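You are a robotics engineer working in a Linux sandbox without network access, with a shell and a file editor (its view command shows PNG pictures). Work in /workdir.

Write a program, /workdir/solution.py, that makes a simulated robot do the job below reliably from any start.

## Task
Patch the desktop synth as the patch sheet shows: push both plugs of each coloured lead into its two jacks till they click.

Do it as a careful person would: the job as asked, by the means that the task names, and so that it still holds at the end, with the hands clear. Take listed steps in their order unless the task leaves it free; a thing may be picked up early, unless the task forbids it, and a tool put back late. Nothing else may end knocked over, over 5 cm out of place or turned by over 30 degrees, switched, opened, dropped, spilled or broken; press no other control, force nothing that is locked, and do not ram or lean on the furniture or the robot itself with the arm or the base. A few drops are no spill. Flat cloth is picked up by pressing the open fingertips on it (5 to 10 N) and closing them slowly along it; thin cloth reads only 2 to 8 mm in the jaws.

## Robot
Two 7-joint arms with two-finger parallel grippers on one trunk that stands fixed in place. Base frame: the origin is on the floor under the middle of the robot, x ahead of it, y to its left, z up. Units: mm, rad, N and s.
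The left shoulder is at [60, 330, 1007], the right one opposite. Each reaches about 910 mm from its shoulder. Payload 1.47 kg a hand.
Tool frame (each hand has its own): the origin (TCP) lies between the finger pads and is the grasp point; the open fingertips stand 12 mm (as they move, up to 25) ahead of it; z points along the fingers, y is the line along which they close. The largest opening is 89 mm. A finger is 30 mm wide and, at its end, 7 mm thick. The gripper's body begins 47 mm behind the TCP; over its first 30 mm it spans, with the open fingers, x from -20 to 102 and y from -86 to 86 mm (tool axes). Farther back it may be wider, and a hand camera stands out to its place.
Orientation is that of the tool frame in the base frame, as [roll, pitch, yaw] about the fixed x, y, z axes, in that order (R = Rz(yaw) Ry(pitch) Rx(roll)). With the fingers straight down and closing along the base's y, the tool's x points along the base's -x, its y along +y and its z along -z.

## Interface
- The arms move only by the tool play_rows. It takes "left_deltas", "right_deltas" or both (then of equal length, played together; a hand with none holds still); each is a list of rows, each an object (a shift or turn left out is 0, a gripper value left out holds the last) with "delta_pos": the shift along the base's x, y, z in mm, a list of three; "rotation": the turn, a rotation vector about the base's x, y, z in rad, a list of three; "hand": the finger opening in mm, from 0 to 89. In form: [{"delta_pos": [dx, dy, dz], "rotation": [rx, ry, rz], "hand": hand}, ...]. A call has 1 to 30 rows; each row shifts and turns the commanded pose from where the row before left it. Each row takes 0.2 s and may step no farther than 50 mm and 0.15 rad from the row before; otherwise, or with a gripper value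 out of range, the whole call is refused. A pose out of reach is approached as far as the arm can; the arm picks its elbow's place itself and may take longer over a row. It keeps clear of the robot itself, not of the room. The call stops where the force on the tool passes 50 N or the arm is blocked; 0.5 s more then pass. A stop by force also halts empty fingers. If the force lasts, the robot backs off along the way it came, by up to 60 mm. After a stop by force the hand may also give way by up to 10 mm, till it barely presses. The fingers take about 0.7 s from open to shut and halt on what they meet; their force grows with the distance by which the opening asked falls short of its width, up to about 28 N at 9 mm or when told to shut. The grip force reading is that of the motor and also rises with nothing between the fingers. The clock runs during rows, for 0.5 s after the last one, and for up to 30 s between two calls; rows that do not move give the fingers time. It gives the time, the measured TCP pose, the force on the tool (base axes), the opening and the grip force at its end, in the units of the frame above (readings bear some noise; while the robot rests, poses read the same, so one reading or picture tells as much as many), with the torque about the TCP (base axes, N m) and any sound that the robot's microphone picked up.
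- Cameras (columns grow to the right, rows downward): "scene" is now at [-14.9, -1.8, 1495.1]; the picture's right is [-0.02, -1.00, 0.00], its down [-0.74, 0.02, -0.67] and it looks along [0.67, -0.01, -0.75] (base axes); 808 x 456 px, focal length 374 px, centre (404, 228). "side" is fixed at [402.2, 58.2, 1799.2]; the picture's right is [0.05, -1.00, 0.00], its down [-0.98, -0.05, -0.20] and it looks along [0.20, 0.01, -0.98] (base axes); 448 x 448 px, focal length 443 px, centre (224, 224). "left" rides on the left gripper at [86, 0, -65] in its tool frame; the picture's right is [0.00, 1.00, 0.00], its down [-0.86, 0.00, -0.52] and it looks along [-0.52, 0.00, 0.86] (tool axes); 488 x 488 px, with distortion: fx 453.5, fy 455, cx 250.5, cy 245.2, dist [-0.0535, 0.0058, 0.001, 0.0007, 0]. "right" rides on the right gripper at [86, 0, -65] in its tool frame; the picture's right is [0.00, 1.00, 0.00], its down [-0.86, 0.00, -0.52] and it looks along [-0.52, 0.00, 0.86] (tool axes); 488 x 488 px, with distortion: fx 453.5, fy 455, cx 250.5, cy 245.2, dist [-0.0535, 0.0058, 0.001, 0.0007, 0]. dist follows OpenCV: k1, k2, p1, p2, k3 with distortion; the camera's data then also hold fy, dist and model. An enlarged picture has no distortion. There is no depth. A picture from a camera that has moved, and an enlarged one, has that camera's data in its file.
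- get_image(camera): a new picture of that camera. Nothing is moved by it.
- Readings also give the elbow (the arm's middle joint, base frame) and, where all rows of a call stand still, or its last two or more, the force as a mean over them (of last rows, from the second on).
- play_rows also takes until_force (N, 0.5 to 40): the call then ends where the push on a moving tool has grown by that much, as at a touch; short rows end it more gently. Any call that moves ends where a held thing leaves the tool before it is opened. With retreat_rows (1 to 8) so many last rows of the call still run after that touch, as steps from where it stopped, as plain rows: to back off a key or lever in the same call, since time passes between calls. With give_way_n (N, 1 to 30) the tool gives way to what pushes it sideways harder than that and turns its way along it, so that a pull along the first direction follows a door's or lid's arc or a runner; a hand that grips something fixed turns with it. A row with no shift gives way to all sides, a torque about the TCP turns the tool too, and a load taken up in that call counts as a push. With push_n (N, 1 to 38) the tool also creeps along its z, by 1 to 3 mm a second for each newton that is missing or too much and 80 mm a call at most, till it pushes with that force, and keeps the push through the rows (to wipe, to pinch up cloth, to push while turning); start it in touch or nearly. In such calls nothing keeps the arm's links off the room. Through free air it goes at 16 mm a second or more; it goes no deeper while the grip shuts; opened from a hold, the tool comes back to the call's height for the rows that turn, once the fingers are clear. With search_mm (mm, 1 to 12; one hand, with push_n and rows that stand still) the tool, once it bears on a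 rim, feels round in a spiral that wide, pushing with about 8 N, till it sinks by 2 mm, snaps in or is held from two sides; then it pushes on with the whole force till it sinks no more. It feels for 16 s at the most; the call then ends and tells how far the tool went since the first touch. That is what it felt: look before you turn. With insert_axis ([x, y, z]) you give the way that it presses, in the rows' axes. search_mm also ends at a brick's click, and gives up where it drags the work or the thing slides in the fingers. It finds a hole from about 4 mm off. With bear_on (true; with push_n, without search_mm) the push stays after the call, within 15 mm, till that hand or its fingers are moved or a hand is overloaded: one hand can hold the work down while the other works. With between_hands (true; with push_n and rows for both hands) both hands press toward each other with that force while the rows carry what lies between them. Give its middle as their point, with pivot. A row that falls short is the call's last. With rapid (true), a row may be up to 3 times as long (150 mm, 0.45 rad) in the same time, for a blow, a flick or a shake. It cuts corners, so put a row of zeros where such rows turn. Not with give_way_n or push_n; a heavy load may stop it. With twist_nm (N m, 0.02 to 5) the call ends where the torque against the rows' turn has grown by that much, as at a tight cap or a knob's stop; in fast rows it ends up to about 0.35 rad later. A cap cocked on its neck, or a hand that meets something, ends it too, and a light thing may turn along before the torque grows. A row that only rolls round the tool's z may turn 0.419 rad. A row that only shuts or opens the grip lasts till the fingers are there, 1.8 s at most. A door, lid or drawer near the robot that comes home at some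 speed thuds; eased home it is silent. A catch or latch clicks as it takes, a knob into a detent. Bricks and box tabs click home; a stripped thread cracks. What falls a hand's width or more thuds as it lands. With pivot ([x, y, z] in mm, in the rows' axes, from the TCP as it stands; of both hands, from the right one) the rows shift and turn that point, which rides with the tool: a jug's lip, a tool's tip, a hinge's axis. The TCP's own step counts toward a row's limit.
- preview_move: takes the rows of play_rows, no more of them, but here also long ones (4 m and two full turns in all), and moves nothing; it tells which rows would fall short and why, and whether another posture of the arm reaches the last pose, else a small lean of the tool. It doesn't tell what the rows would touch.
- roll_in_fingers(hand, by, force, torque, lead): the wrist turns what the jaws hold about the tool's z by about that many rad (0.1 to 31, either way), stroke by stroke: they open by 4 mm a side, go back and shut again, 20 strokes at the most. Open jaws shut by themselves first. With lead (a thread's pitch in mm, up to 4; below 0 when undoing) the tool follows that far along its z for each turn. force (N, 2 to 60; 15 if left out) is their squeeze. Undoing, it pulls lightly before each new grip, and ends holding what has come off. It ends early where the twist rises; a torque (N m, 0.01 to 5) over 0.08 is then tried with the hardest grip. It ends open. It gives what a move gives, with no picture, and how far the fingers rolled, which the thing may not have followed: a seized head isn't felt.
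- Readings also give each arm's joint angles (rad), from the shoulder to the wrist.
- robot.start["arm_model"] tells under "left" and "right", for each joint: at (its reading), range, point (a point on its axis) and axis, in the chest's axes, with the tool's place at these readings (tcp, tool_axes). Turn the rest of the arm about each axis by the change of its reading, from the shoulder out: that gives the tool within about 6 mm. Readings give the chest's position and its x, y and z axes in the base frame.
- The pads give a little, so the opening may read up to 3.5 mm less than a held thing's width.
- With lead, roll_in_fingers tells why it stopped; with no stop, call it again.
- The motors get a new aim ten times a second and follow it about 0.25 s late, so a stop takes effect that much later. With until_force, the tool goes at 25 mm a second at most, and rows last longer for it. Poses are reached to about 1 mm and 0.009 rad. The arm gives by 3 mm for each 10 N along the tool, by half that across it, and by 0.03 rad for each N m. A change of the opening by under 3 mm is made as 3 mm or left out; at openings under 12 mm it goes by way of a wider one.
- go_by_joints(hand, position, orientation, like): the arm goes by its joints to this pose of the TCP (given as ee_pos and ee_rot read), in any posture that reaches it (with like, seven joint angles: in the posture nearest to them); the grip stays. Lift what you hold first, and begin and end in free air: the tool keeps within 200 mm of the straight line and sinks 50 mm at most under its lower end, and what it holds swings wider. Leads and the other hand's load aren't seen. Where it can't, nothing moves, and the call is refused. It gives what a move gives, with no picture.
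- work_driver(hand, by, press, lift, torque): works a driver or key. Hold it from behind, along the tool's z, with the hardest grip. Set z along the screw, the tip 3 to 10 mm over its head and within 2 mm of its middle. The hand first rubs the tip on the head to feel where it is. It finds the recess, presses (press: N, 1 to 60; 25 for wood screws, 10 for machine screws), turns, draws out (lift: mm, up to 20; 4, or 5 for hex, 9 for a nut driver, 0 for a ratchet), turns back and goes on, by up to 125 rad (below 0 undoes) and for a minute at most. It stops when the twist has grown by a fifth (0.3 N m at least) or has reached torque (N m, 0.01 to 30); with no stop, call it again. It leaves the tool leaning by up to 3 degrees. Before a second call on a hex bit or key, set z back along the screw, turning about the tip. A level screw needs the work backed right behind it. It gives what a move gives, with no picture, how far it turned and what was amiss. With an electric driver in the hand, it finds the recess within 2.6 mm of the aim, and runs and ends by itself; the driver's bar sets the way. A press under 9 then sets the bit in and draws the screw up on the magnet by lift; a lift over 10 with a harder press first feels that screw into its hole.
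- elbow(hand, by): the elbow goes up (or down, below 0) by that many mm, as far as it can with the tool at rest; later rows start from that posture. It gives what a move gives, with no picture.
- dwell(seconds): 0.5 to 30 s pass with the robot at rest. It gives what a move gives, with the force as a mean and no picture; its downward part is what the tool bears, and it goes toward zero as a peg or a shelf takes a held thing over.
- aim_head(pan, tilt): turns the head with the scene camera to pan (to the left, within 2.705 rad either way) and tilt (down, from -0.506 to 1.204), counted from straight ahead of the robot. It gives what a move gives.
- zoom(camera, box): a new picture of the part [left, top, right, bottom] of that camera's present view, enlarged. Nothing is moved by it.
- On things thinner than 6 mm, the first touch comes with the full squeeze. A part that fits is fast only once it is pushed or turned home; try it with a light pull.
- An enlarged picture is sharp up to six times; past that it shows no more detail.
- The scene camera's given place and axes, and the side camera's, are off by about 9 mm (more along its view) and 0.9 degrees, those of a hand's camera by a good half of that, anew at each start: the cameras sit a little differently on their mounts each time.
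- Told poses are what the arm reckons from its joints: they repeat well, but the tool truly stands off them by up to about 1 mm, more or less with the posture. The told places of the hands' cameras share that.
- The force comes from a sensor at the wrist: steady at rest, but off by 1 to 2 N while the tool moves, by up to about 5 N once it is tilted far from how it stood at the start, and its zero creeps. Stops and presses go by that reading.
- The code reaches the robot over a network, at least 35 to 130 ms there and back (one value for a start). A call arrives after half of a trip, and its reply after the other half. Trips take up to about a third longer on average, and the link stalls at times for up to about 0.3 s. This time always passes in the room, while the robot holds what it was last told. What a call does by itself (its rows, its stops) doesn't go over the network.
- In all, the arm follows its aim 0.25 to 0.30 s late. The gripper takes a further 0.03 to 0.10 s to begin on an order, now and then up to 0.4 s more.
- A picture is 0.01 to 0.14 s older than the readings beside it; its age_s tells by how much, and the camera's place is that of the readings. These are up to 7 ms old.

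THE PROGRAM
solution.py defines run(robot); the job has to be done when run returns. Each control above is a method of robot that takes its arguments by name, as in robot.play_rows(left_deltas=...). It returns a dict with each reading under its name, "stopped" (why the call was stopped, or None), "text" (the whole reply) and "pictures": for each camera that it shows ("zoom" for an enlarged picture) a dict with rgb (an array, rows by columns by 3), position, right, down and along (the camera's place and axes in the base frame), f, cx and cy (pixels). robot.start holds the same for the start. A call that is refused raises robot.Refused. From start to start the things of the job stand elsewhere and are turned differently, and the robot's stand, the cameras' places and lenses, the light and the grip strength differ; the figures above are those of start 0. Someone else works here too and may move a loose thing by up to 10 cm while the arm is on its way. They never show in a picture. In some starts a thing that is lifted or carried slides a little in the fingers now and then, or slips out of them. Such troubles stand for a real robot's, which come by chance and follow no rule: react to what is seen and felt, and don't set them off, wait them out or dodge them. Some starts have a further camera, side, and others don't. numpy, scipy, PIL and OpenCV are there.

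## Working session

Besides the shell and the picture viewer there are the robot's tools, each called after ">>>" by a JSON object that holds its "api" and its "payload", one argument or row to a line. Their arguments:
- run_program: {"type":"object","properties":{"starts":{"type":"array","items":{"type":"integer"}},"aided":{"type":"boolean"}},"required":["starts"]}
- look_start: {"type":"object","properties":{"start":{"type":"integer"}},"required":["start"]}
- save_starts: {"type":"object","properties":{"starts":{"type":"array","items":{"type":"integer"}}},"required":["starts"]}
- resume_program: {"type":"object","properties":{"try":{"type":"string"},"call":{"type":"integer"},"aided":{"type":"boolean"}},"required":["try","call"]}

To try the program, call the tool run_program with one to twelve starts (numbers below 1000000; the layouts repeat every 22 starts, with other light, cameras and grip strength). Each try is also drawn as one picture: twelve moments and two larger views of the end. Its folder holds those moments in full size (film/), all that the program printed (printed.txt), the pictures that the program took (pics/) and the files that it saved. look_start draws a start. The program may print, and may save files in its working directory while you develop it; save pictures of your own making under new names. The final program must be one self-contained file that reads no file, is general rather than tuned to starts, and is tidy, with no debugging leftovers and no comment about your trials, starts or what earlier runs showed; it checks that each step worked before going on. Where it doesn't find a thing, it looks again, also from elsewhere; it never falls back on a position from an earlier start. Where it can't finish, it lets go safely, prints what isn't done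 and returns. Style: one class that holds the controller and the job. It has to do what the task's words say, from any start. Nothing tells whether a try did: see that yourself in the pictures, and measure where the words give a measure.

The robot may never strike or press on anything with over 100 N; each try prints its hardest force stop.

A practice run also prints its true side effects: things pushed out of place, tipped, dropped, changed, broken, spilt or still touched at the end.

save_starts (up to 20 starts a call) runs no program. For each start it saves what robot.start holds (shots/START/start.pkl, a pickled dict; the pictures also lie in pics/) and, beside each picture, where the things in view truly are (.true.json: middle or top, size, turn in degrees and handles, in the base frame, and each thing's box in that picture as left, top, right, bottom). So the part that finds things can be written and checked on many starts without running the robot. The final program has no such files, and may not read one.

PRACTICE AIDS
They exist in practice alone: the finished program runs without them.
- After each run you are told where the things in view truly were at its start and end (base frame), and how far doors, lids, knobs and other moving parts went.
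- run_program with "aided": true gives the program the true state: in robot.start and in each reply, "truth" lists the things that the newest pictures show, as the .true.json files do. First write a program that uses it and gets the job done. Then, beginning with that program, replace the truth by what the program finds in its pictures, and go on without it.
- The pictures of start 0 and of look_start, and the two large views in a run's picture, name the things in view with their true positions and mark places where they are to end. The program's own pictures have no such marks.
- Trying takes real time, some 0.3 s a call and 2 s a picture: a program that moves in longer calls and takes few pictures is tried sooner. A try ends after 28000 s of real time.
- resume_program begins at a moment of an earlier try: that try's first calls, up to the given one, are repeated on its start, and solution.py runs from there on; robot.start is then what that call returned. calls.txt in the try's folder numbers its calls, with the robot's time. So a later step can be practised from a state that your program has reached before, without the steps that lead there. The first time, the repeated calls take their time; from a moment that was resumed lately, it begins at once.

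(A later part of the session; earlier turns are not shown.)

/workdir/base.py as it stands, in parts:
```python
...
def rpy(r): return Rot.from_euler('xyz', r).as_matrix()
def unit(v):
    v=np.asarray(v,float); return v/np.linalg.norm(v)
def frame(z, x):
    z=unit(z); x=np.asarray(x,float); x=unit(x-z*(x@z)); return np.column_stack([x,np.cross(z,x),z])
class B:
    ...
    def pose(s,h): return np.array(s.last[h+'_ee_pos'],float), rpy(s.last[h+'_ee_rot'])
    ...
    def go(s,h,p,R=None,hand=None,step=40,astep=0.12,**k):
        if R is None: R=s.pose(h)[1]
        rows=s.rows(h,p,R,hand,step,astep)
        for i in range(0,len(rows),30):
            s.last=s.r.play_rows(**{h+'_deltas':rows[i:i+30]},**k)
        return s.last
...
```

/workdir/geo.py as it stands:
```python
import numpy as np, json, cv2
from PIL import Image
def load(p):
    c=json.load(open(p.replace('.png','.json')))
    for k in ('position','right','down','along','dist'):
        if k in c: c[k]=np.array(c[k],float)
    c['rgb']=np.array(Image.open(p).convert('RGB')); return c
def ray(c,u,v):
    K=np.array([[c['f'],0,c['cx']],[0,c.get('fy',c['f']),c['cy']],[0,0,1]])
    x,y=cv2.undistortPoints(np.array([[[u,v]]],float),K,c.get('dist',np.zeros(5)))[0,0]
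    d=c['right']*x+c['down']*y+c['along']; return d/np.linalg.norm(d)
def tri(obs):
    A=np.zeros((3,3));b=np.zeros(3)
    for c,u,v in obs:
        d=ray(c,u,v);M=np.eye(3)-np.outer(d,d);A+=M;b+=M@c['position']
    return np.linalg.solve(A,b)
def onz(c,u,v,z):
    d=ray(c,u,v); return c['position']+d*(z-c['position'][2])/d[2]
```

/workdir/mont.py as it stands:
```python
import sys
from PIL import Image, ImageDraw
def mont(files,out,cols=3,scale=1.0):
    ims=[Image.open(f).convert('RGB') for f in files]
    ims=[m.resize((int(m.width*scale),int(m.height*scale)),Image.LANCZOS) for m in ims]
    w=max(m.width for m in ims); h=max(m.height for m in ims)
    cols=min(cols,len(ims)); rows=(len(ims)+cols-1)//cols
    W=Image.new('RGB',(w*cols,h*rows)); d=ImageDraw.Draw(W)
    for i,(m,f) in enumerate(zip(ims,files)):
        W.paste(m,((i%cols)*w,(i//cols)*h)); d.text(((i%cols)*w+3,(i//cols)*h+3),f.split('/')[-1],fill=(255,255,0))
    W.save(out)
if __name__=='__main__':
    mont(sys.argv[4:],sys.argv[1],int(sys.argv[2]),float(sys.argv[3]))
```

```bash
cd /workdir; R=runs/004_start0; grep -v -E "chest|head pan|elbow|torque" $R/printed.txt | cut -c1-200 | head -90; ls $R/pics/*.png | tr '\n' ' '; python3 mont.py v/a.png 4 0.8 $(ls $R/pics/*.png | tail -n +5 | grep -v scene)
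```

```text
time_s: 5.6
left_ee_pos: [441.5, 139.6, 1007.8]
left_ee_rot: [3.142, 0.0, -3.141]
left_wrist_force: [-0.1, -0.1, 0.0]
left_width: 89.0
left_finger_force: 0.1
left_joint angles: [0.819, -0.178, -0.33, 2.105, -0.063, 1.206, -2.627]
right_ee_pos: [500.5, -142.9, 846.7]
right_ee_rot: [3.133, -1.414, 1.468]
right_wrist_force: [-0.1, -2.2, -1.3]
right_width: 89.0
right_finger_force: 0.0
right_joint angles: [1.981, -0.979, -2.016, 2.311, 0.932, 0.714, -2.512]
right joints allow a turn about the tool's z of: [5.76, -1.745]
the right wrist leant on something, up to 75 N
stops so far: 1
stopped in row 6 (right hand): the arm was blocked; the commanded pose is now the measured one
time_s: 8.8
left_ee_pos: [544.3, 220.4, 878.8]
left_ee_rot: [3.138, -0.785, -1.868]
left_wrist_force: [-0.7, -0.3, 0.0]
left_width: 30.1
left_finger_force: 0.0
left_joint angles: [0.367, 0.461, -0.524, 1.857, 0.922, 1.44, -2.426]
right_ee_pos: [501.3, -143.7, 846.7]
right_ee_rot: [3.135, -1.414, 1.462]
right_wrist_force: [-0.4, -1.8, -1.3]
right_width: 89.0
right_finger_force: 0.0
right_joint angles: [1.979, -0.979, -2.016, 2.311, 0.934, 0.712, -2.51]
left joints allow a turn about the tool's z of: [0.698, -5.585]
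the right wrist leant on something, up to 7 N
stops so far: 1
[544.11829895 220.44038654 759.43071786] time_s: 12.2
left_ee_pos: [544.0, 219.9, 758.4]
left_ee_rot: [3.138, -0.785, -1.859]
left_wrist_force: [-0.8, -0.2, 0.8]
left_width: 29.4
left_finger_force: 0.1
left_joint angles: [0.346, 0.712, -0.48, 1.854, 1.075, 1.321, -2.613]
right_ee_pos: [501.3, -143.9, 846.7]
right_ee_rot: [3.135, -1.412, 1.462]
right_wrist_force: [-0.4, -2.0, -1.3]
right_width: 89.0
right_finger_force: 0.0
right_joint angles: [1.979, -0.979, -2.016, 2.311, 0.932, 0.712, -2.51]
left joints allow a turn about the tool's z of: [0.524, -5.76]
the right wrist leant on something, up to 8 N
stops so far: 1
stopped in row 8 (left hand): the force on the tool changed by as much as was asked; the commanded pose now lies on the row's line, as far along as the tool got
time_s: 14.1
left_ee_pos: [543.6, 220.3, 760.6]
left_ee_rot: [3.138, -0.786, -1.868]
left_wrist_force: [-0.6, 0.0, 0.6]
left_mean force: [-0.57, -0.05, 0.55]
left_width: 14.1
left_finger_force: 27.3
left_joint angles: [0.346, 0.709, -0.482, 1.852, 1.066, 1.326, -2.613]
right_ee_pos: [501.3, -143.9, 846.7]
right_ee_rot: [3.135, -1.414, 1.463]
right_wrist_force: [-0.2, -2.0, -1.3]
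right_mean force: [-0.19, -1.94, -1.31]
right_width: 89.0
right_finger_force: 0.2
right_joint angles: [1.979, -0.979, -2.016, 2.311, 0.932, 0.712, -2.51]
left joints allow a turn about the tool's z of: [0.524, -5.76]
the right wrist leant on something, up to 7 N
stops so far: 1
every row is in reach
time_s: 28.8
left_ee_pos: [559.6, 149.9, 1029.5]
left_ee_rot: [3.138, 0.786, 2.845]
left_wrist_force: [0.4, 0.5, 0.1]
left_width: 14.1
left_finger_force: 27.9
left_joint angles: [-1.618, 0.511, 2.007, 2.347, -1.244, 0.449, -2.175]
right_ee_pos: [503.2, -143.9, 854.4]
right_ee_rot: [3.093, -1.442, 1.506]
right_wrist_force: [-0.4, -2.1, -1.2]
right_width: 89.0
right_finger_force: 0.1
right_joint angles: [1.969, -0.993, -2.005, 2.304, 0.93, 0.731, -2.512]
left joints allow a turn about the tool's z of: [0.873, -5.934]
the right wrist leant on something, up to 4 N
hardest press of base, trunk or arm so far: 34 N
stops so far: 2
Traceback (most recent call last):
runs/004_start0/pics/000_left.png runs/004_start0/pics/000_right.png runs/004_start0/pics/000_scene.png runs/004_start0/pics/000_side.png runs/004_start0/pics/005_left.png runs/004_start0/pics/007_left.png runs/004_start0/pics/012_left.png runs/004_start0/pics/013_right.png runs/004_start0/pics/014_zoom.png runs/004_start0/pics/015_scene.png runs/004_start0/pics/016_zoom.png runs/004_start0/pics/018_left.png runs/004_start0/pics/019_scene.png runs/004_start0/pics/020_zoom.png runs/004_start0/pics/023_right.png runs/004_start0/pics/024_scene.png runs/004_start0/pics/027_right.png runs/004_start0/pics/030_right.png runs/004_start0/pics/032_right.png runs/004_start0/pics/033_left.png runs/004_start0/pics/035_right.png runs/004_start0/pics/038_right.png runs/004_start0/pics/040_right.png runs/004_start0/pics/041_right.png 
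```

View /workdir/v/a.png

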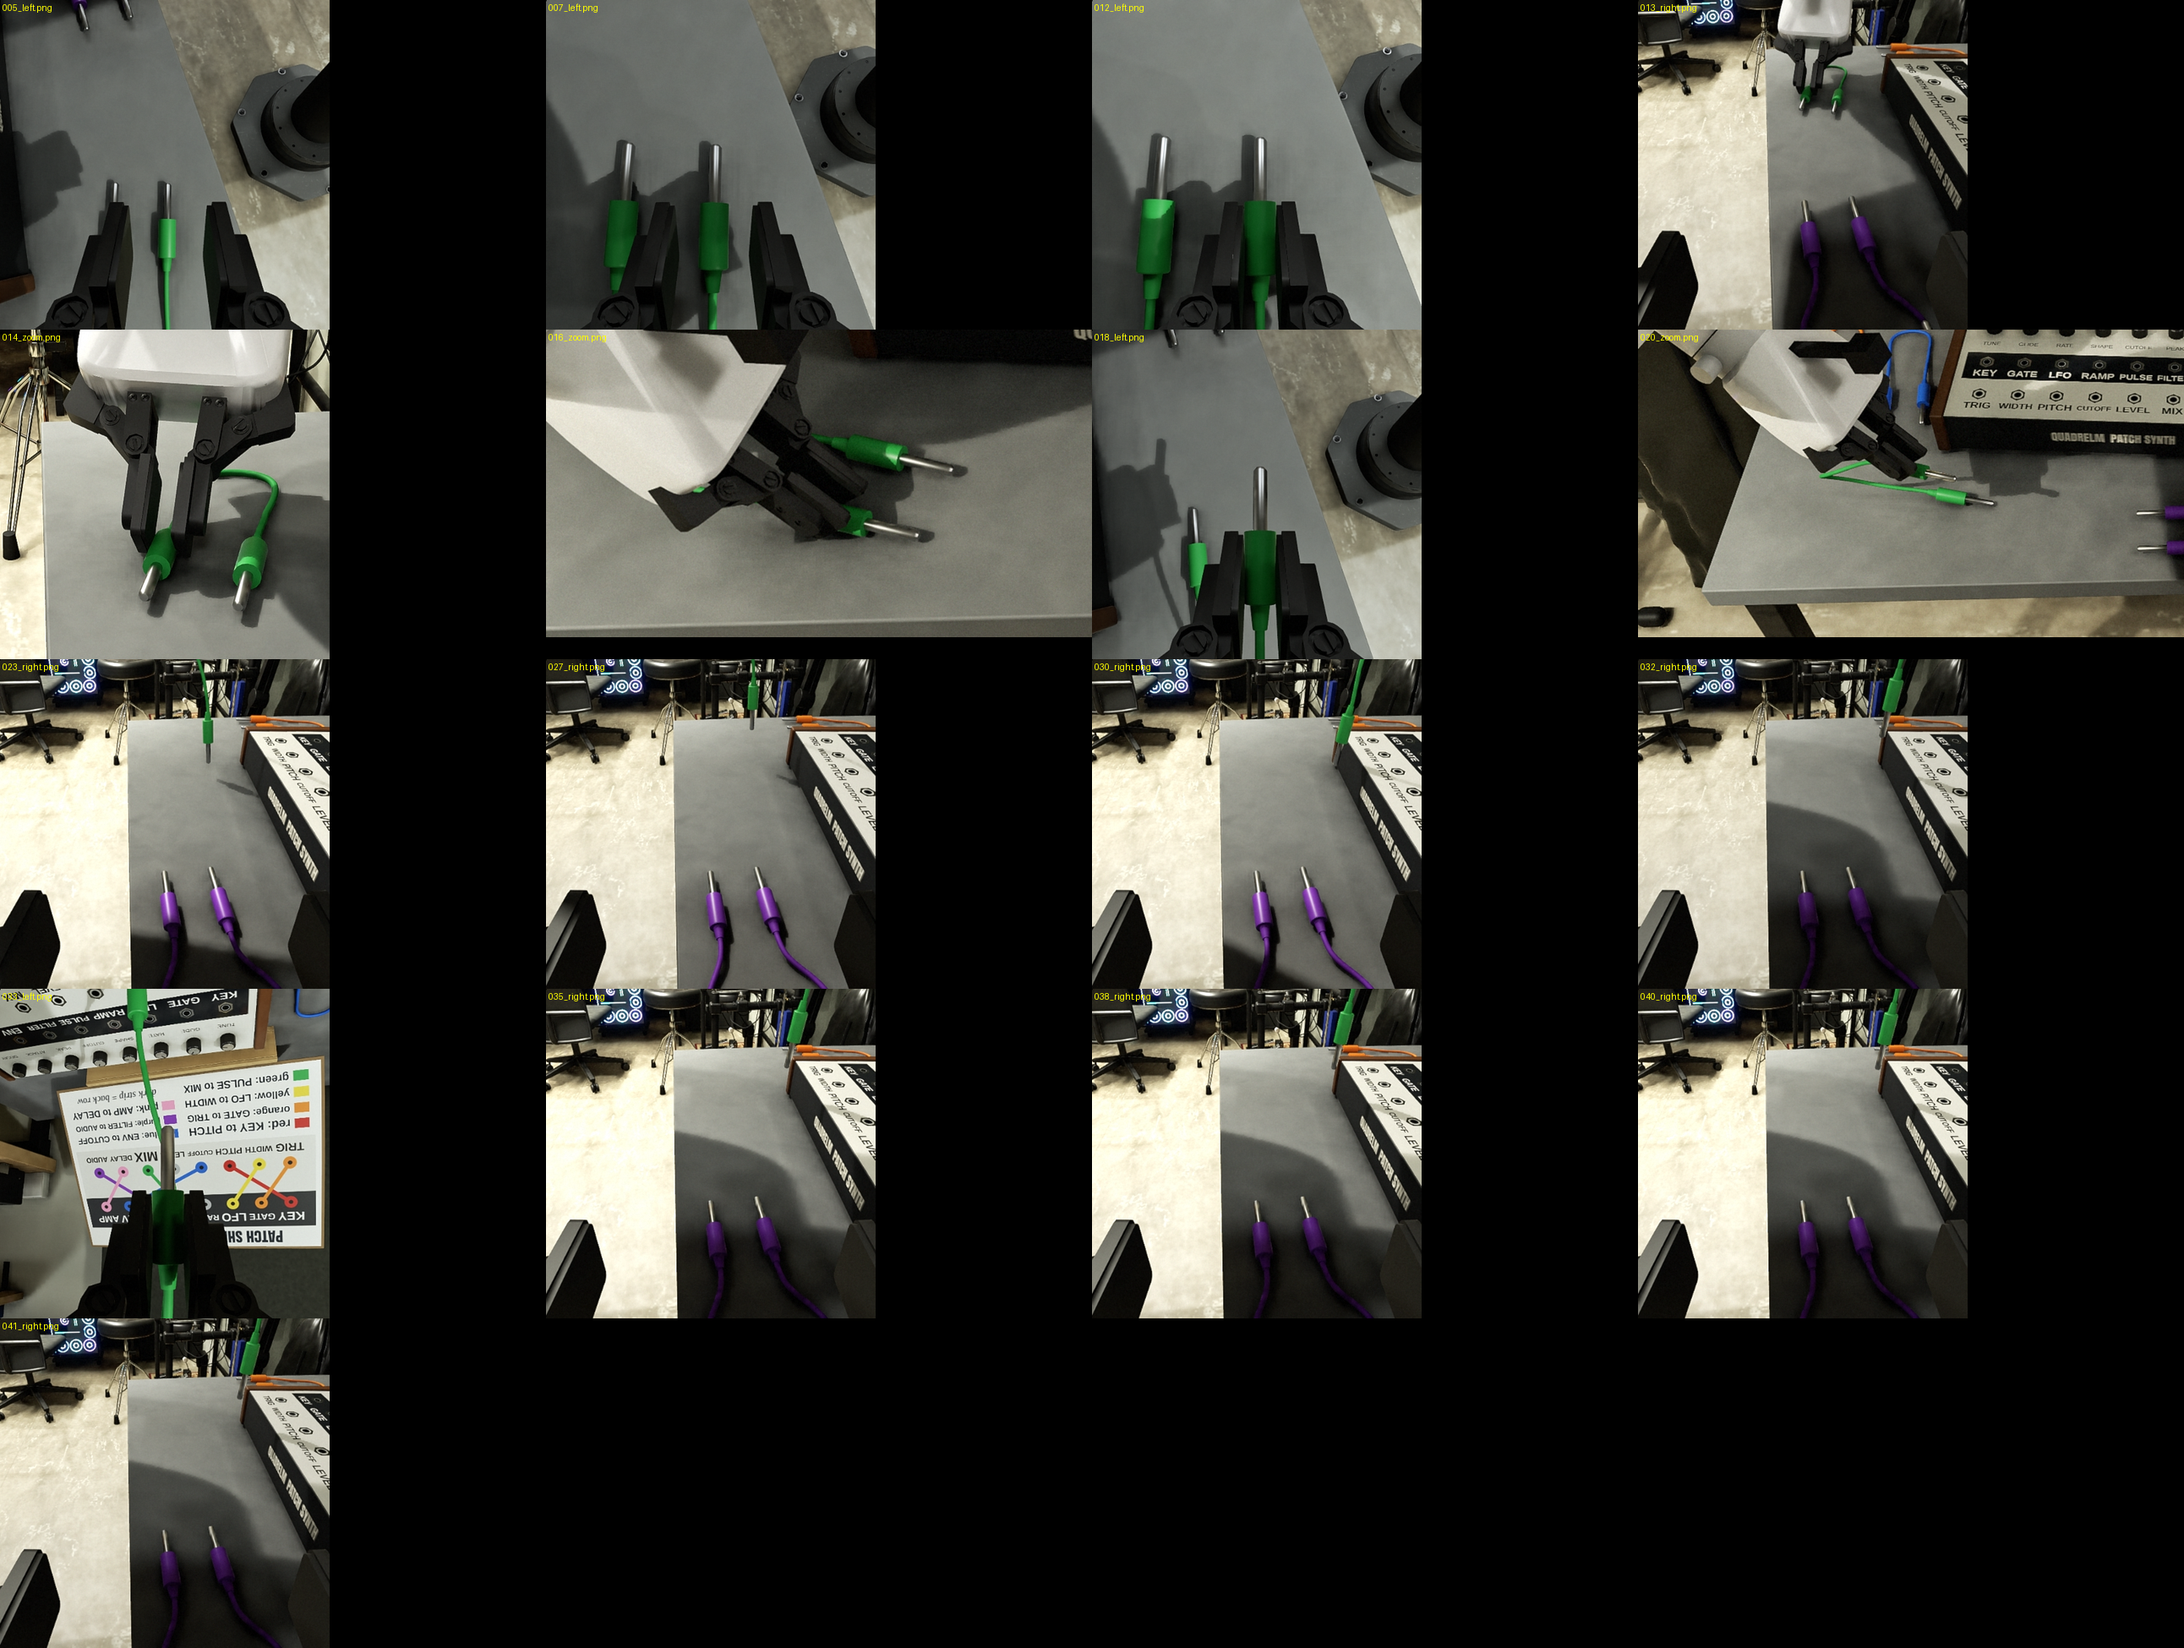

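```bash
cd /workdir; python3 mont.py v/a.png 4 1 shots/9/pics/000_side.png shots/9/pics/000_left.png shots/9/pics/000_right.png shots/10/pics/000_side.png shots/15/pics/000_side.png shots/14/pics/000_side.png shots/6/pics/000_side.png shots/21/pics/000_side.png
```

```text
(no output)
```

View /workdir/v/a.png

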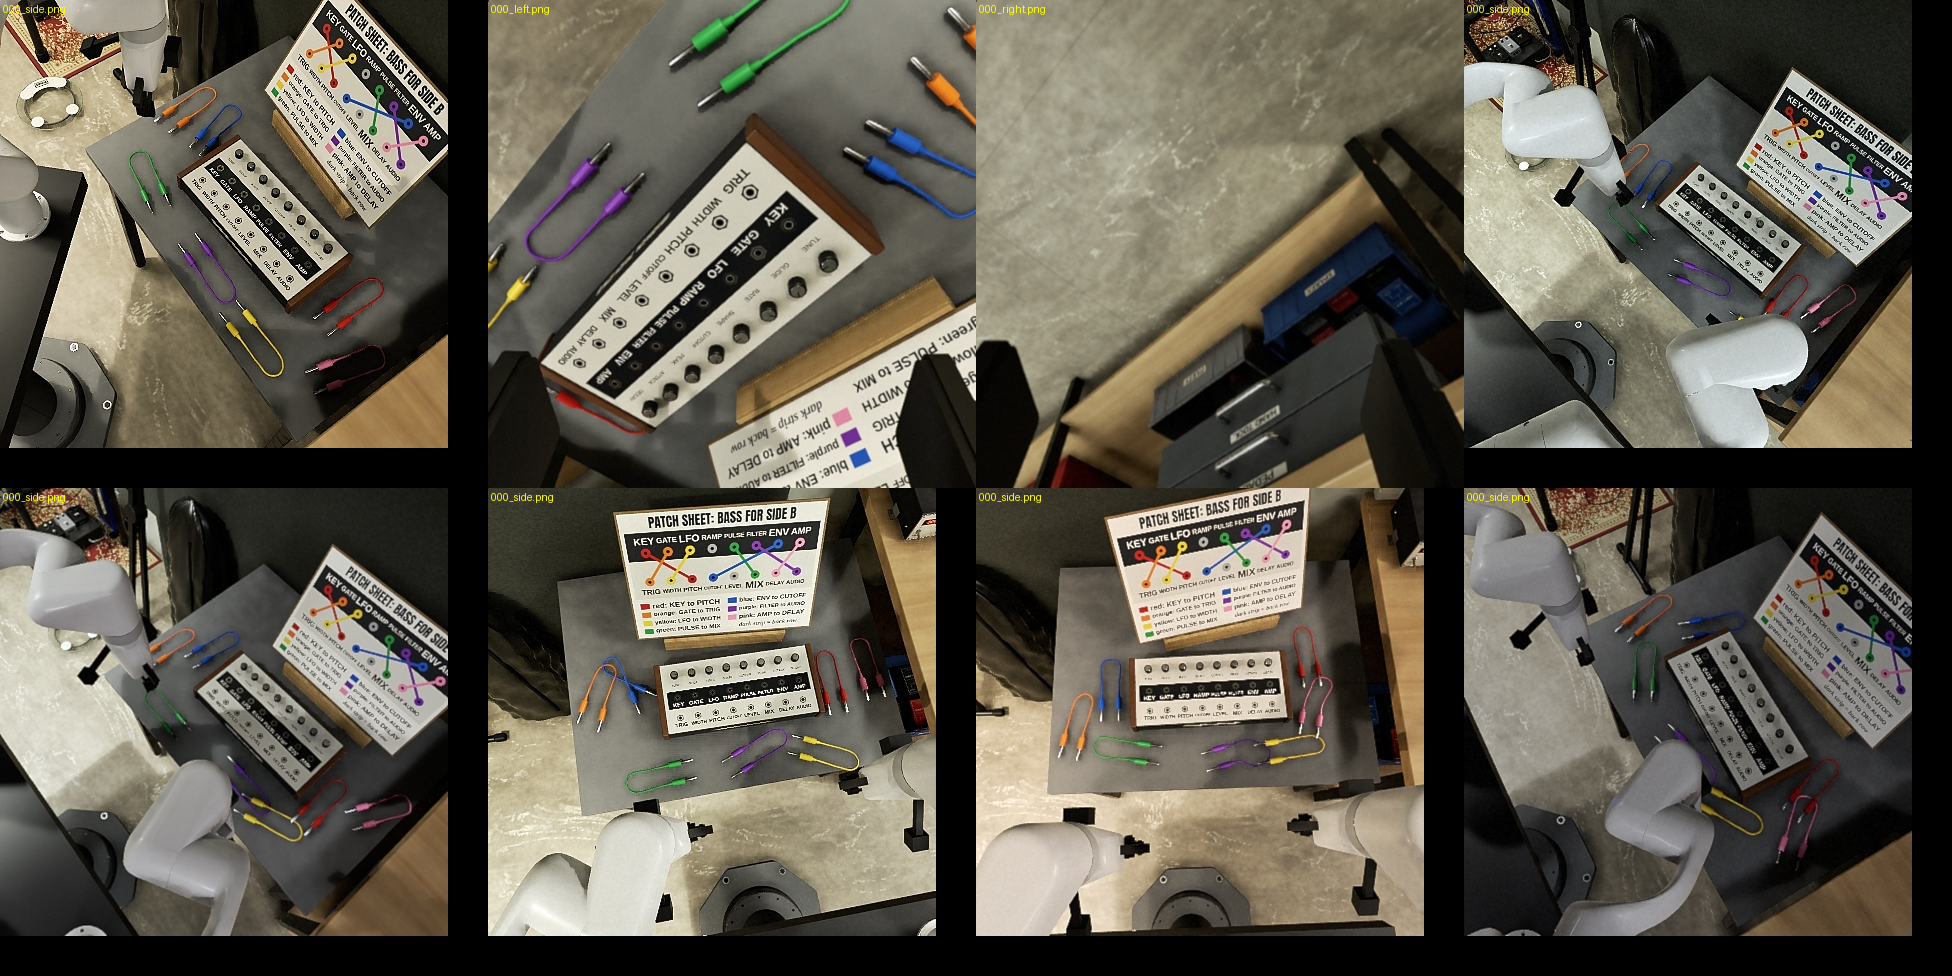

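```bash
cd /workdir; cat > kin.py <<'EOF'
import numpy as np, pickle
from scipy.spatial.transform import Rotation as Rot
from base import *
def rot(axis,a):
    x,y,z=axis; K=np.array([[0,-z,y],[z,0,-x],[-y,x,0]]); return np.eye(3)+np.sin(a)*K+(1-np.cos(a))*K@K
class Arm:
    def __init__(s,start,h):
        m=start['arm_model'][h]; s.q0=np.array(m['at']); s.lim=np.array(m['range']); s.pt=np.array(m['point'])+start['chest position']
        s.ax=np.array([unit(a) for a in m['axis']]); s.tcp=np.array(m['tcp'])+start['chest position']; s.R0=np.array(m['tool_axes'])
    def fk(s,q):
        R=np.eye(3);t=np.zeros(3);P=[];A=[]
        for i in range(7):
            P.append(R@s.pt[i]+t);A.append(R@s.ax[i])
            Ri=rot(s.ax[i],q[i]-s.q0[i]); t=t+R@(s.pt[i]-Ri@s.pt[i]); R=R@Ri
        return R@s.tcp+t,R@s.R0,np.array(P),np.array(A)
    def ik(s,p,R,q,it=60):
        q=np.array(q,float)
        for _ in range(it):
            pp,RR,P,A=s.fk(q); e=np.r_[(p-pp)/300,Rot.from_matrix(R@RR.T).as_rotvec()]
            if np.linalg.norm(e)<1e-3: return q,0
            J=np.vstack([np.cross(A,pp-P).T/300,A.T])
            dq=J.T@np.linalg.solve(J@J.T+1e-3*np.eye(6),e); dq*=min(1,0.3/np.abs(dq).max())
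            q=np.clip(q+dq,s.lim[:,0],s.lim[:,1])
        return q,np.linalg.norm(e)*300
if __name__=='__main__':
    np.set_printoptions(precision=3,suppress=True)
    st=pickle.load(open('shots/0/start.pkl','rb'))
    a=Arm(st,'left')
    print(a.fk([0.346, 0.709, -0.482, 1.852, 1.066, 1.326, -2.613])[:3], rpy([3.138, -0.786, -1.868]))
    print(a.fk(np.zeros(7)))
    a=Arm(st,'right');print(a.fk(np.zeros(7)))
    print(a.fk([1.981, -0.979, -2.016, 2.311, 0.932, 0.714, -2.512]))
EOF
python3 kin.py
cat base.py > solution.py; cat >> solution.py <<'EOF'
def look(b,h,target,az,el,dist,roll=0):
    # camera looks at target along azimuth az, el below horizontal
    al=np.array([np.cos(az)*np.cos(el),np.sin(az)*np.cos(el),-np.sin(el)])
    right=np.array([-np.sin(az),np.cos(az),0]); down=np.cross(al,right)
    C=np.column_stack([right,down,al])@Rot.from_rotvec([0,0,roll]).as_matrix()
    M=np.column_stack([[0,1,0],[-0.8567,0,-0.5158],[-0.5158,0,0.8567]])
    R=C@M.T; p=np.array(target)-al*dist-R@np.array([86,0,-65])
    r=b.go(h,p,R); print(h,np.round(p),np.round(b.pose(h)[0]-p,1),r['stopped'],r[h+'_joint angles'])
    b.r.get_image(camera=h)
def run(robot):
    b=B(robot); D=frame([0,0,-1],[-1,0,0]); d=np.radians
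    b.go('right',[400,-400,1080],D)
    for h,sg in (('left',1),('right',-1)):
        c=np.array([700,15+sg*30,786])
        look(b,h,c,-sg*d(20),d(60),360)
        look(b,h,c,-sg*d(20),d(85),330)
        look(b,h,c,-sg*d(20),d(70),240,d(50)*sg)
        look(b,h,c,-sg*d(20),d(70),240,-d(50)*sg)
        look(b,h,c,-sg*d(20),d(70),240,-d(100)*sg)
        look(b,h,c,-sg*d(30),d(35),240)
        look(b,h,c,sg*d(10),d(45),240)
        look(b,h,c,-sg*d(20),d(60),170)
        if h=='right':
            look(b,h,[650,-430,780],0,d(70),350)
            look(b,h,[650,-430,780],-d(40),d(50),350)
        b.go(h,[400,sg*400,1080],D)
    robot.get_image(camera='scene')
EOF
```

```text
(array([543.451, 220.659, 759.872]), array([[-0.205, -0.956, -0.211],
       [-0.678,  0.294, -0.674],
       [ 0.706,  0.004, -0.708]]), array([[  60.1  ,  329.9  , 1007.1  ],
       [  60.1  ,  329.9  , 1007.1  ],
       [ 239.626,  265.172, 1229.478],
       [ 281.084,  276.074, 1199.175],
       [ 545.275,  353.556,  981.304],
       [ 545.275,  353.556,  981.304],
       [ 575.057,  321.487,  866.055]])) [[-0.207 -0.955 -0.211]
 [-0.676  0.295 -0.675]
 [ 0.708  0.003 -0.707]]
(array([ -40.773,  329.798, 1889.39 ]), array([[-1.   ,  0.   , -0.001],
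       [-0.   , -1.   ,  0.   ],
       [-0.001,  0.   ,  1.   ]]), array([[  60.1  ,  329.9  , 1007.1  ],
       [  60.1  ,  329.9  , 1007.1  ],
       [  60.164,  329.893, 1300.138],
       [ 112.661,  329.871, 1300.122],
       [  35.255,  329.912, 1642.578],
       [  35.255,  329.912, 1642.578],
       [ -40.814,  329.874, 1739.59 ]]), array([[ 0.,  0., -1.],
       [ 0.,  1.,  0.],
       [-0.,  0., -1.],
       [ 0.,  1.,  0.],
       [-0.,  0., -1.],
       [ 0.,  1.,  0.],
       [-0., -0., -1.]]))
(array([ -40.734, -330.113, 1889.395]), array([[-1.,  0., -0.],
       [-0., -1., -0.],
       [-0., -0.,  1.]]), array([[  60.1  , -330.1  , 1007.1  ],
       [  60.1  , -330.1  , 1007.1  ],
       [  60.088, -330.154, 1300.086],
       [ 112.573, -330.158, 1300.147],
       [  35.14 , -330.135, 1642.677],
       [  35.14 , -330.135, 1642.677],
       [ -40.806, -330.121, 1739.595]]), array([[ 0.,  0.,  1.],
       [ 0.,  1.,  0.],
       [-0., -0.,  1.],
       [ 0.,  1.,  0.],
       [-0., -0.,  1.],
       [ 0.,  1.,  0.],
       [ 0., -0.,  1.]]))
(array([ 500.495, -143.239,  846.594]), array([[ 0.015,  0.994,  0.11 ],
       [ 0.156, -0.111,  0.982],
       [ 0.988,  0.003, -0.156]]), array([[  60.1  , -330.1  , 1007.1  ],
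       [  60.1  , -330.1  , 1007.1  ],
       [ 157.1  , -553.083, 1170.533],
       [ 205.586, -545.801, 1151.806],
       [ 429.813, -370.848,  945.804],
       [ 429.813, -370.848,  945.804],
       [ 484.03 , -290.26 ,  870.128]]), array([[ 0.   ,  0.   ,  1.   ],
       [-0.917, -0.399,  0.   ],
       [ 0.331, -0.761,  0.558],
       [ 0.194,  0.633,  0.749],
       [ 0.459,  0.616, -0.64 ],
       [ 0.812,  0.002,  0.584],
       [ 0.11 ,  0.982, -0.157]]))
```

>>> {"api": "run_program", "payload": {
  "starts": [0]
}}

```text
start 0: the program ran to its end; ended at 48 s after 40 calls; force stops 0; side effects: none; picture: runs/005_start0/film.png
truly, at the start (base frame, mm): red patch lead middle [769.0, -237.0, 733.0]; red patch plug middle [682.0, -211.0, 737.0], turned -45.0 degrees; red patch plug middle [680.0, -255.0, 737.0], turned 68.0 degrees; orange patch lead middle [820.0, 361.0, 733.0]; orange patch plug middle [733.0, 390.0, 737.0], turned -66.0 degrees; orange patch plug middle [730.0, 346.0, 737.0], turned 21.0 degrees; yellow patch lead middle [567.0, -243.0, 733.0]; yellow patch plug middle [583.0, -153.0, 737.0], turned -12.0 degrees; yellow patch plug middle [539.0, -157.0, 737.0], turned -41.0 degrees; green patch lead middle [586.0, 274.0, 733.0]; green patch plug middle [537.0, 197.0, 737.0], turned -2.0 degrees; green patch plug middle [579.0, 184.0, 737.0], turned 146.0 degrees; blue patch lead middle [810.0, 272.0, 733.0]; blue patch plug middle [721.0, 286.0, 737.0], turned -68.0 degrees; blue patch plug middle [725.0, 242.0, 737.0], turned 78.0 degrees; purple patch lead middle [541.0, -117.0, 733.0]
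truly, at the end (base frame, mm): red patch lead middle [769.0, -237.0, 733.0]; red patch plug middle [682.0, -211.0, 737.0], turned -45.0 degrees; red patch plug middle [680.0, -255.0, 737.0], turned 68.0 degrees; orange patch lead middle [820.0, 361.0, 733.0]; orange patch plug middle [733.0, 390.0, 737.0], turned -66.0 degrees; orange patch plug middle [730.0, 346.0, 737.0], turned 21.0 degrees; yellow patch lead middle [567.0, -243.0, 733.0]; yellow patch plug middle [583.0, -153.0, 737.0], turned -12.0 degrees; yellow patch plug middle [539.0, -157.0, 737.0], turned -41.0 degrees; green patch lead middle [586.0, 274.0, 733.0]; green patch plug middle [537.0, 197.0, 737.0], turned -2.0 degrees; green patch plug middle [579.0, 184.0, 737.0], turned 146.0 degrees; blue patch lead middle [810.0, 272.0, 733.0]; blue patch plug middle [721.0, 286.0, 737.0], turned -68.0 degrees; blue patch plug middle [725.0, 242.0, 737.0], turned 78.0 degrees; purple patch lead middle [541.0, -117.0, 733.0]
left [ 611.   78. 1031.] [-0.3  0.4  0.6] None [0.422, 0.492, 0.01, 1.187, -0.007, 1.48, -3.056]
left [ 719.   38. 1019.] [-83.1  30.2   7.5] None [0.419, 0.946, 0.01, 0.421, 0.005, 1.901, -3.061]
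left [667.  24. 926.] [-31.6  43.   93.4] None [0.405, 1.03, 0.201, 0.291, -0.188, 1.958, -3.077]
left [688.  82. 926.] [ 0.3 -1.5  0.4] None [0.038, 0.909, 0.428, 0.909, 0.07, 1.407, -2.384]
left [662. 101. 915.] [-0.4  0.9 -0. ] None [-0.222, 0.496, 0.52, 1.778, 0.6, 0.66, -2.077]
left [621.  91. 899.] [0.4 0.9 0.1] None [-0.227, 0.375, 0.642, 2.009, -0.349, 0.433, -3.042]
left [630.  33. 913.] [ 0.7 -0.6  0.3] None [0.211, 0.536, 0.4, 1.562, -0.459, 0.941, -2.175]
left [700.  45. 867.] [-0.7  0.3  0.3] None [0.236, 1.075, 0.475, 0.74, -0.41, 1.417, -2.944]
right [ 611.  -48. 1031.] [-0.2 -1.1  0.4] None [2.979, -1.044, -1.567, 1.012, -1.101, 1.861, -2.569]
right [ 719.   -8. 1019.] [-101.4  -37.7   12.1] None [3.06, -1.054, -1.604, 0.89, -1.112, 1.899, -2.618]
right [667.   6. 926.] [-50.  -52.  103.1] None [3.058, -1.056, -1.602, 0.895, -1.114, 1.899, -2.623]
right [688. -52. 926.] [-1.   1.5 -0.1] None [2.983, -1.323, -1.6, 0.78, -0.981, 1.623, -2.012]
right [662. -71. 915.] [0.3 0.7 0.6] None [2.381, -1.379, -1.587, 1.696, -1.101, 0.895, -1.018]
right [621. -61. 899.] [ 0.7 -0.9 -0.9] None [2.456, -1.194, -1.588, 1.854, -1.475, 1.126, -2.45]
right [630.  -3. 913.] [-0.7 -1.3  0.4] None [2.902, -1.101, -1.717, 1.414, -1.325, 1.454, -1.813]
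right [700. -15. 867.] [-25.7   4.8  16.6] None [3.061, -1.347, -1.574, 1.014, -1.443, 1.639, -2.368]
right [ 602. -430. 1029.] [ 0.1 -0.4 -0. ] None [2.25, -1.147, -1.339, 1.145, -1.171, 2.119, -2.742]
right [ 550. -346.  997.] [-0.5 -0.6 -0.1] None [1.885, -1.166, -1.192, 1.927, -1.213, 1.738, -1.669]
```

```bash
cd /workdir; R=runs/005_start0; python3 mont.py v/a.png 6 0.65 $(ls $R/pics/*.png | tail -n +5 | grep -v scene); ls $R/pics/*.png | tr '\n' ' '
```

```text
runs/005_start0/pics/000_left.png runs/005_start0/pics/000_right.png runs/005_start0/pics/000_scene.png runs/005_start0/pics/000_side.png runs/005_start0/pics/003_left.png runs/005_start0/pics/006_left.png runs/005_start0/pics/008_left.png runs/005_start0/pics/010_left.png runs/005_start0/pics/013_left.png runs/005_start0/pics/015_left.png runs/005_start0/pics/018_left.png runs/005_start0/pics/020_left.png runs/005_start0/pics/024_right.png runs/005_start0/pics/027_right.png runs/005_start0/pics/029_right.png runs/005_start0/pics/031_right.png runs/005_start0/pics/034_right.png runs/005_start0/pics/036_right.png runs/005_start0/pics/039_right.png runs/005_start0/pics/041_right.png runs/005_start0/pics/043_right.png runs/005_start0/pics/046_right.png runs/005_start0/pics/048_scene.png 
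```

View /workdir/v/a.png

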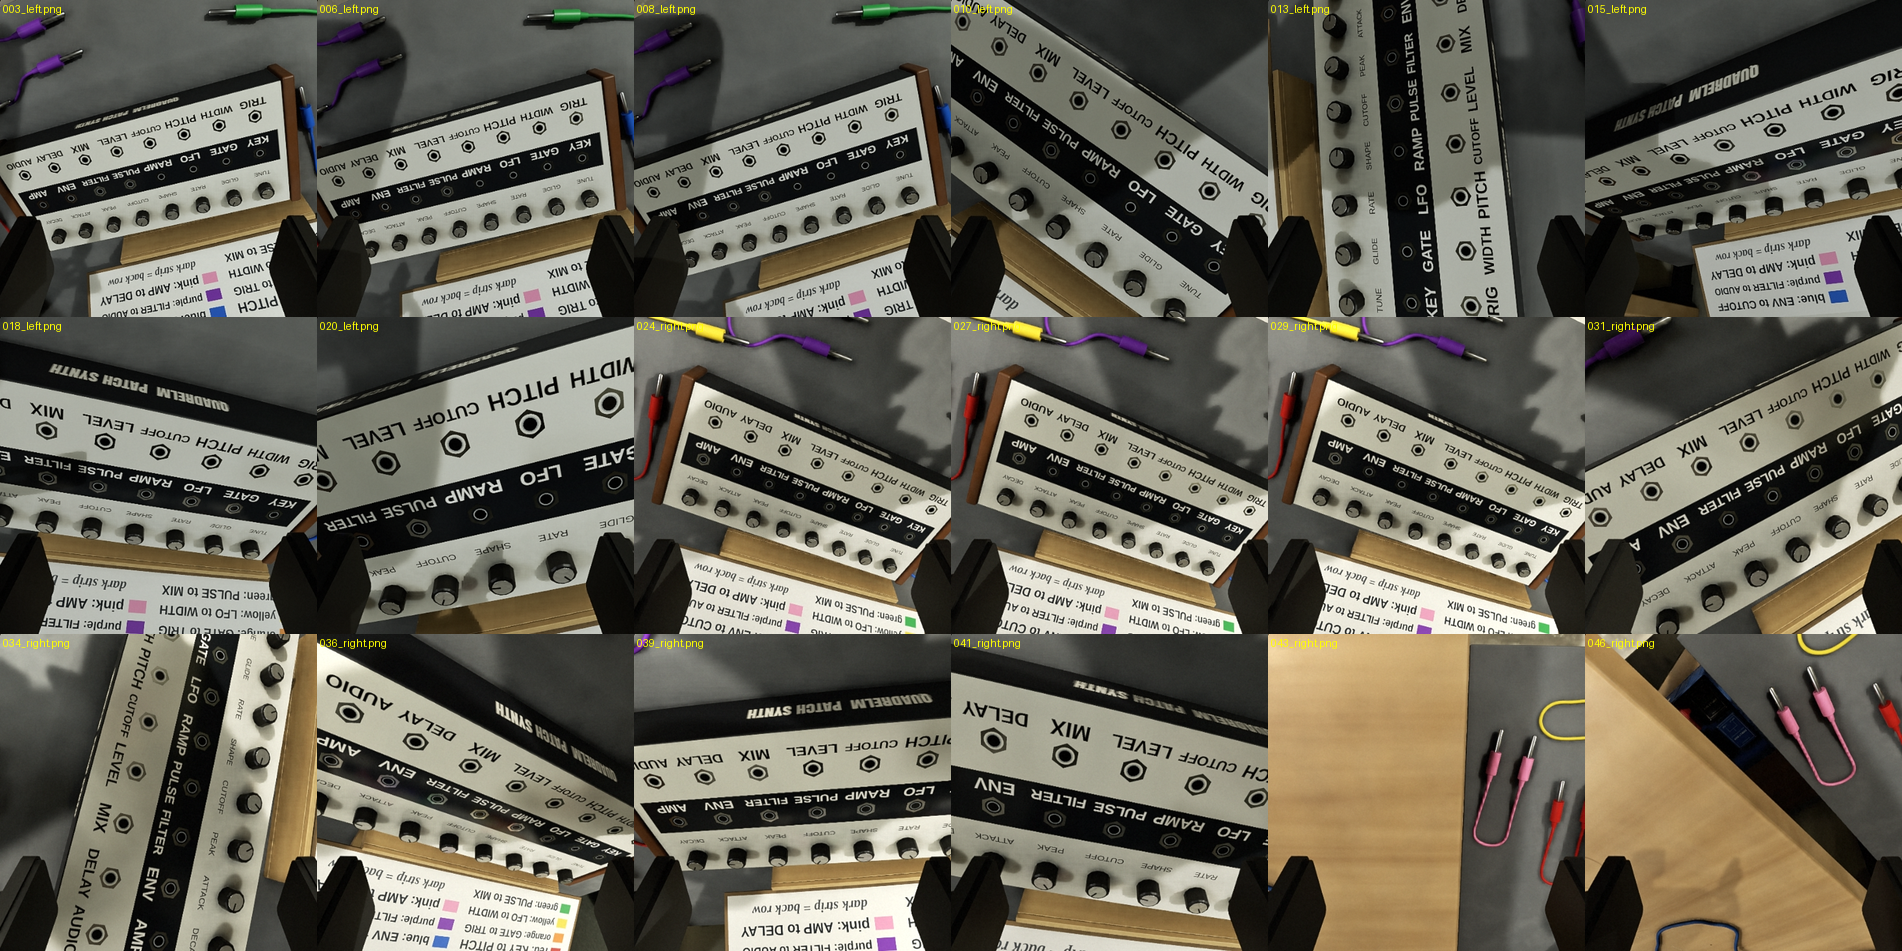

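```bash
cd /workdir; cat >> geo.py <<'EOF'
def proj(c,P):
    d=np.asarray(P,float)-c['position']; z=np.maximum(d@c['along'],1e-3); x=d@c['right']/z; y=d@c['down']/z
    if 'dist' in c:
        k1,k2,p1,p2,k3=c['dist']; r2=np.minimum(x*x+y*y,2.0); g=1+r2*(k1+r2*(k2+r2*k3))
        x,y=x*g+2*p1*x*y+p2*(r2+2*x*x), y*g+p1*(r2+2*y*y)+2*p2*x*y
    return np.stack([c['cx']+c['f']*x,c['cy']+c.get('fy',c['f'])*y],-1)
def rect(c,o,e1,e2,r1,r2,res,img=None):
    a=np.arange(r1[0],r1[1]+1e-6,res);b=np.arange(r2[0],r2[1]+1e-6,res)
    P=np.asarray(o)+a[None,:,None]*np.asarray(e1)+b[:,None,None]*np.asarray(e2)
    m=proj(c,P).astype(np.float32)
    return cv2.remap(c['rgb'] if img is None else img,m[...,0],m[...,1],cv2.INTER_LINEAR)
EOF
python3 -c "
from geo import *
P='runs/005_start0/pics/'
yaw=np.radians(-4.4); v=np.array([np.cos(yaw),np.sin(yaw),0]); u=np.array([v[1],-v[0],0])
o=np.array([673,18,786])
ims=[rect(load(P+n+'.png'),o,u,-v,(-210,210),(-160,60),0.5) for n in ['003_left','024_right','010_left','020_left']]
Image.fromarray(np.vstack([np.hstack(ims[:2]),np.hstack(ims[2:])])).save('v/a.png')
z=load('runs/003_start0/pics/011_zoom.png'); Image.fromarray(rect(z,[677.4,80.4,786],u,-v,(-55,15),(-62,15),0.1)).save('v/b.png')
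"

```

```text
(no output)
```

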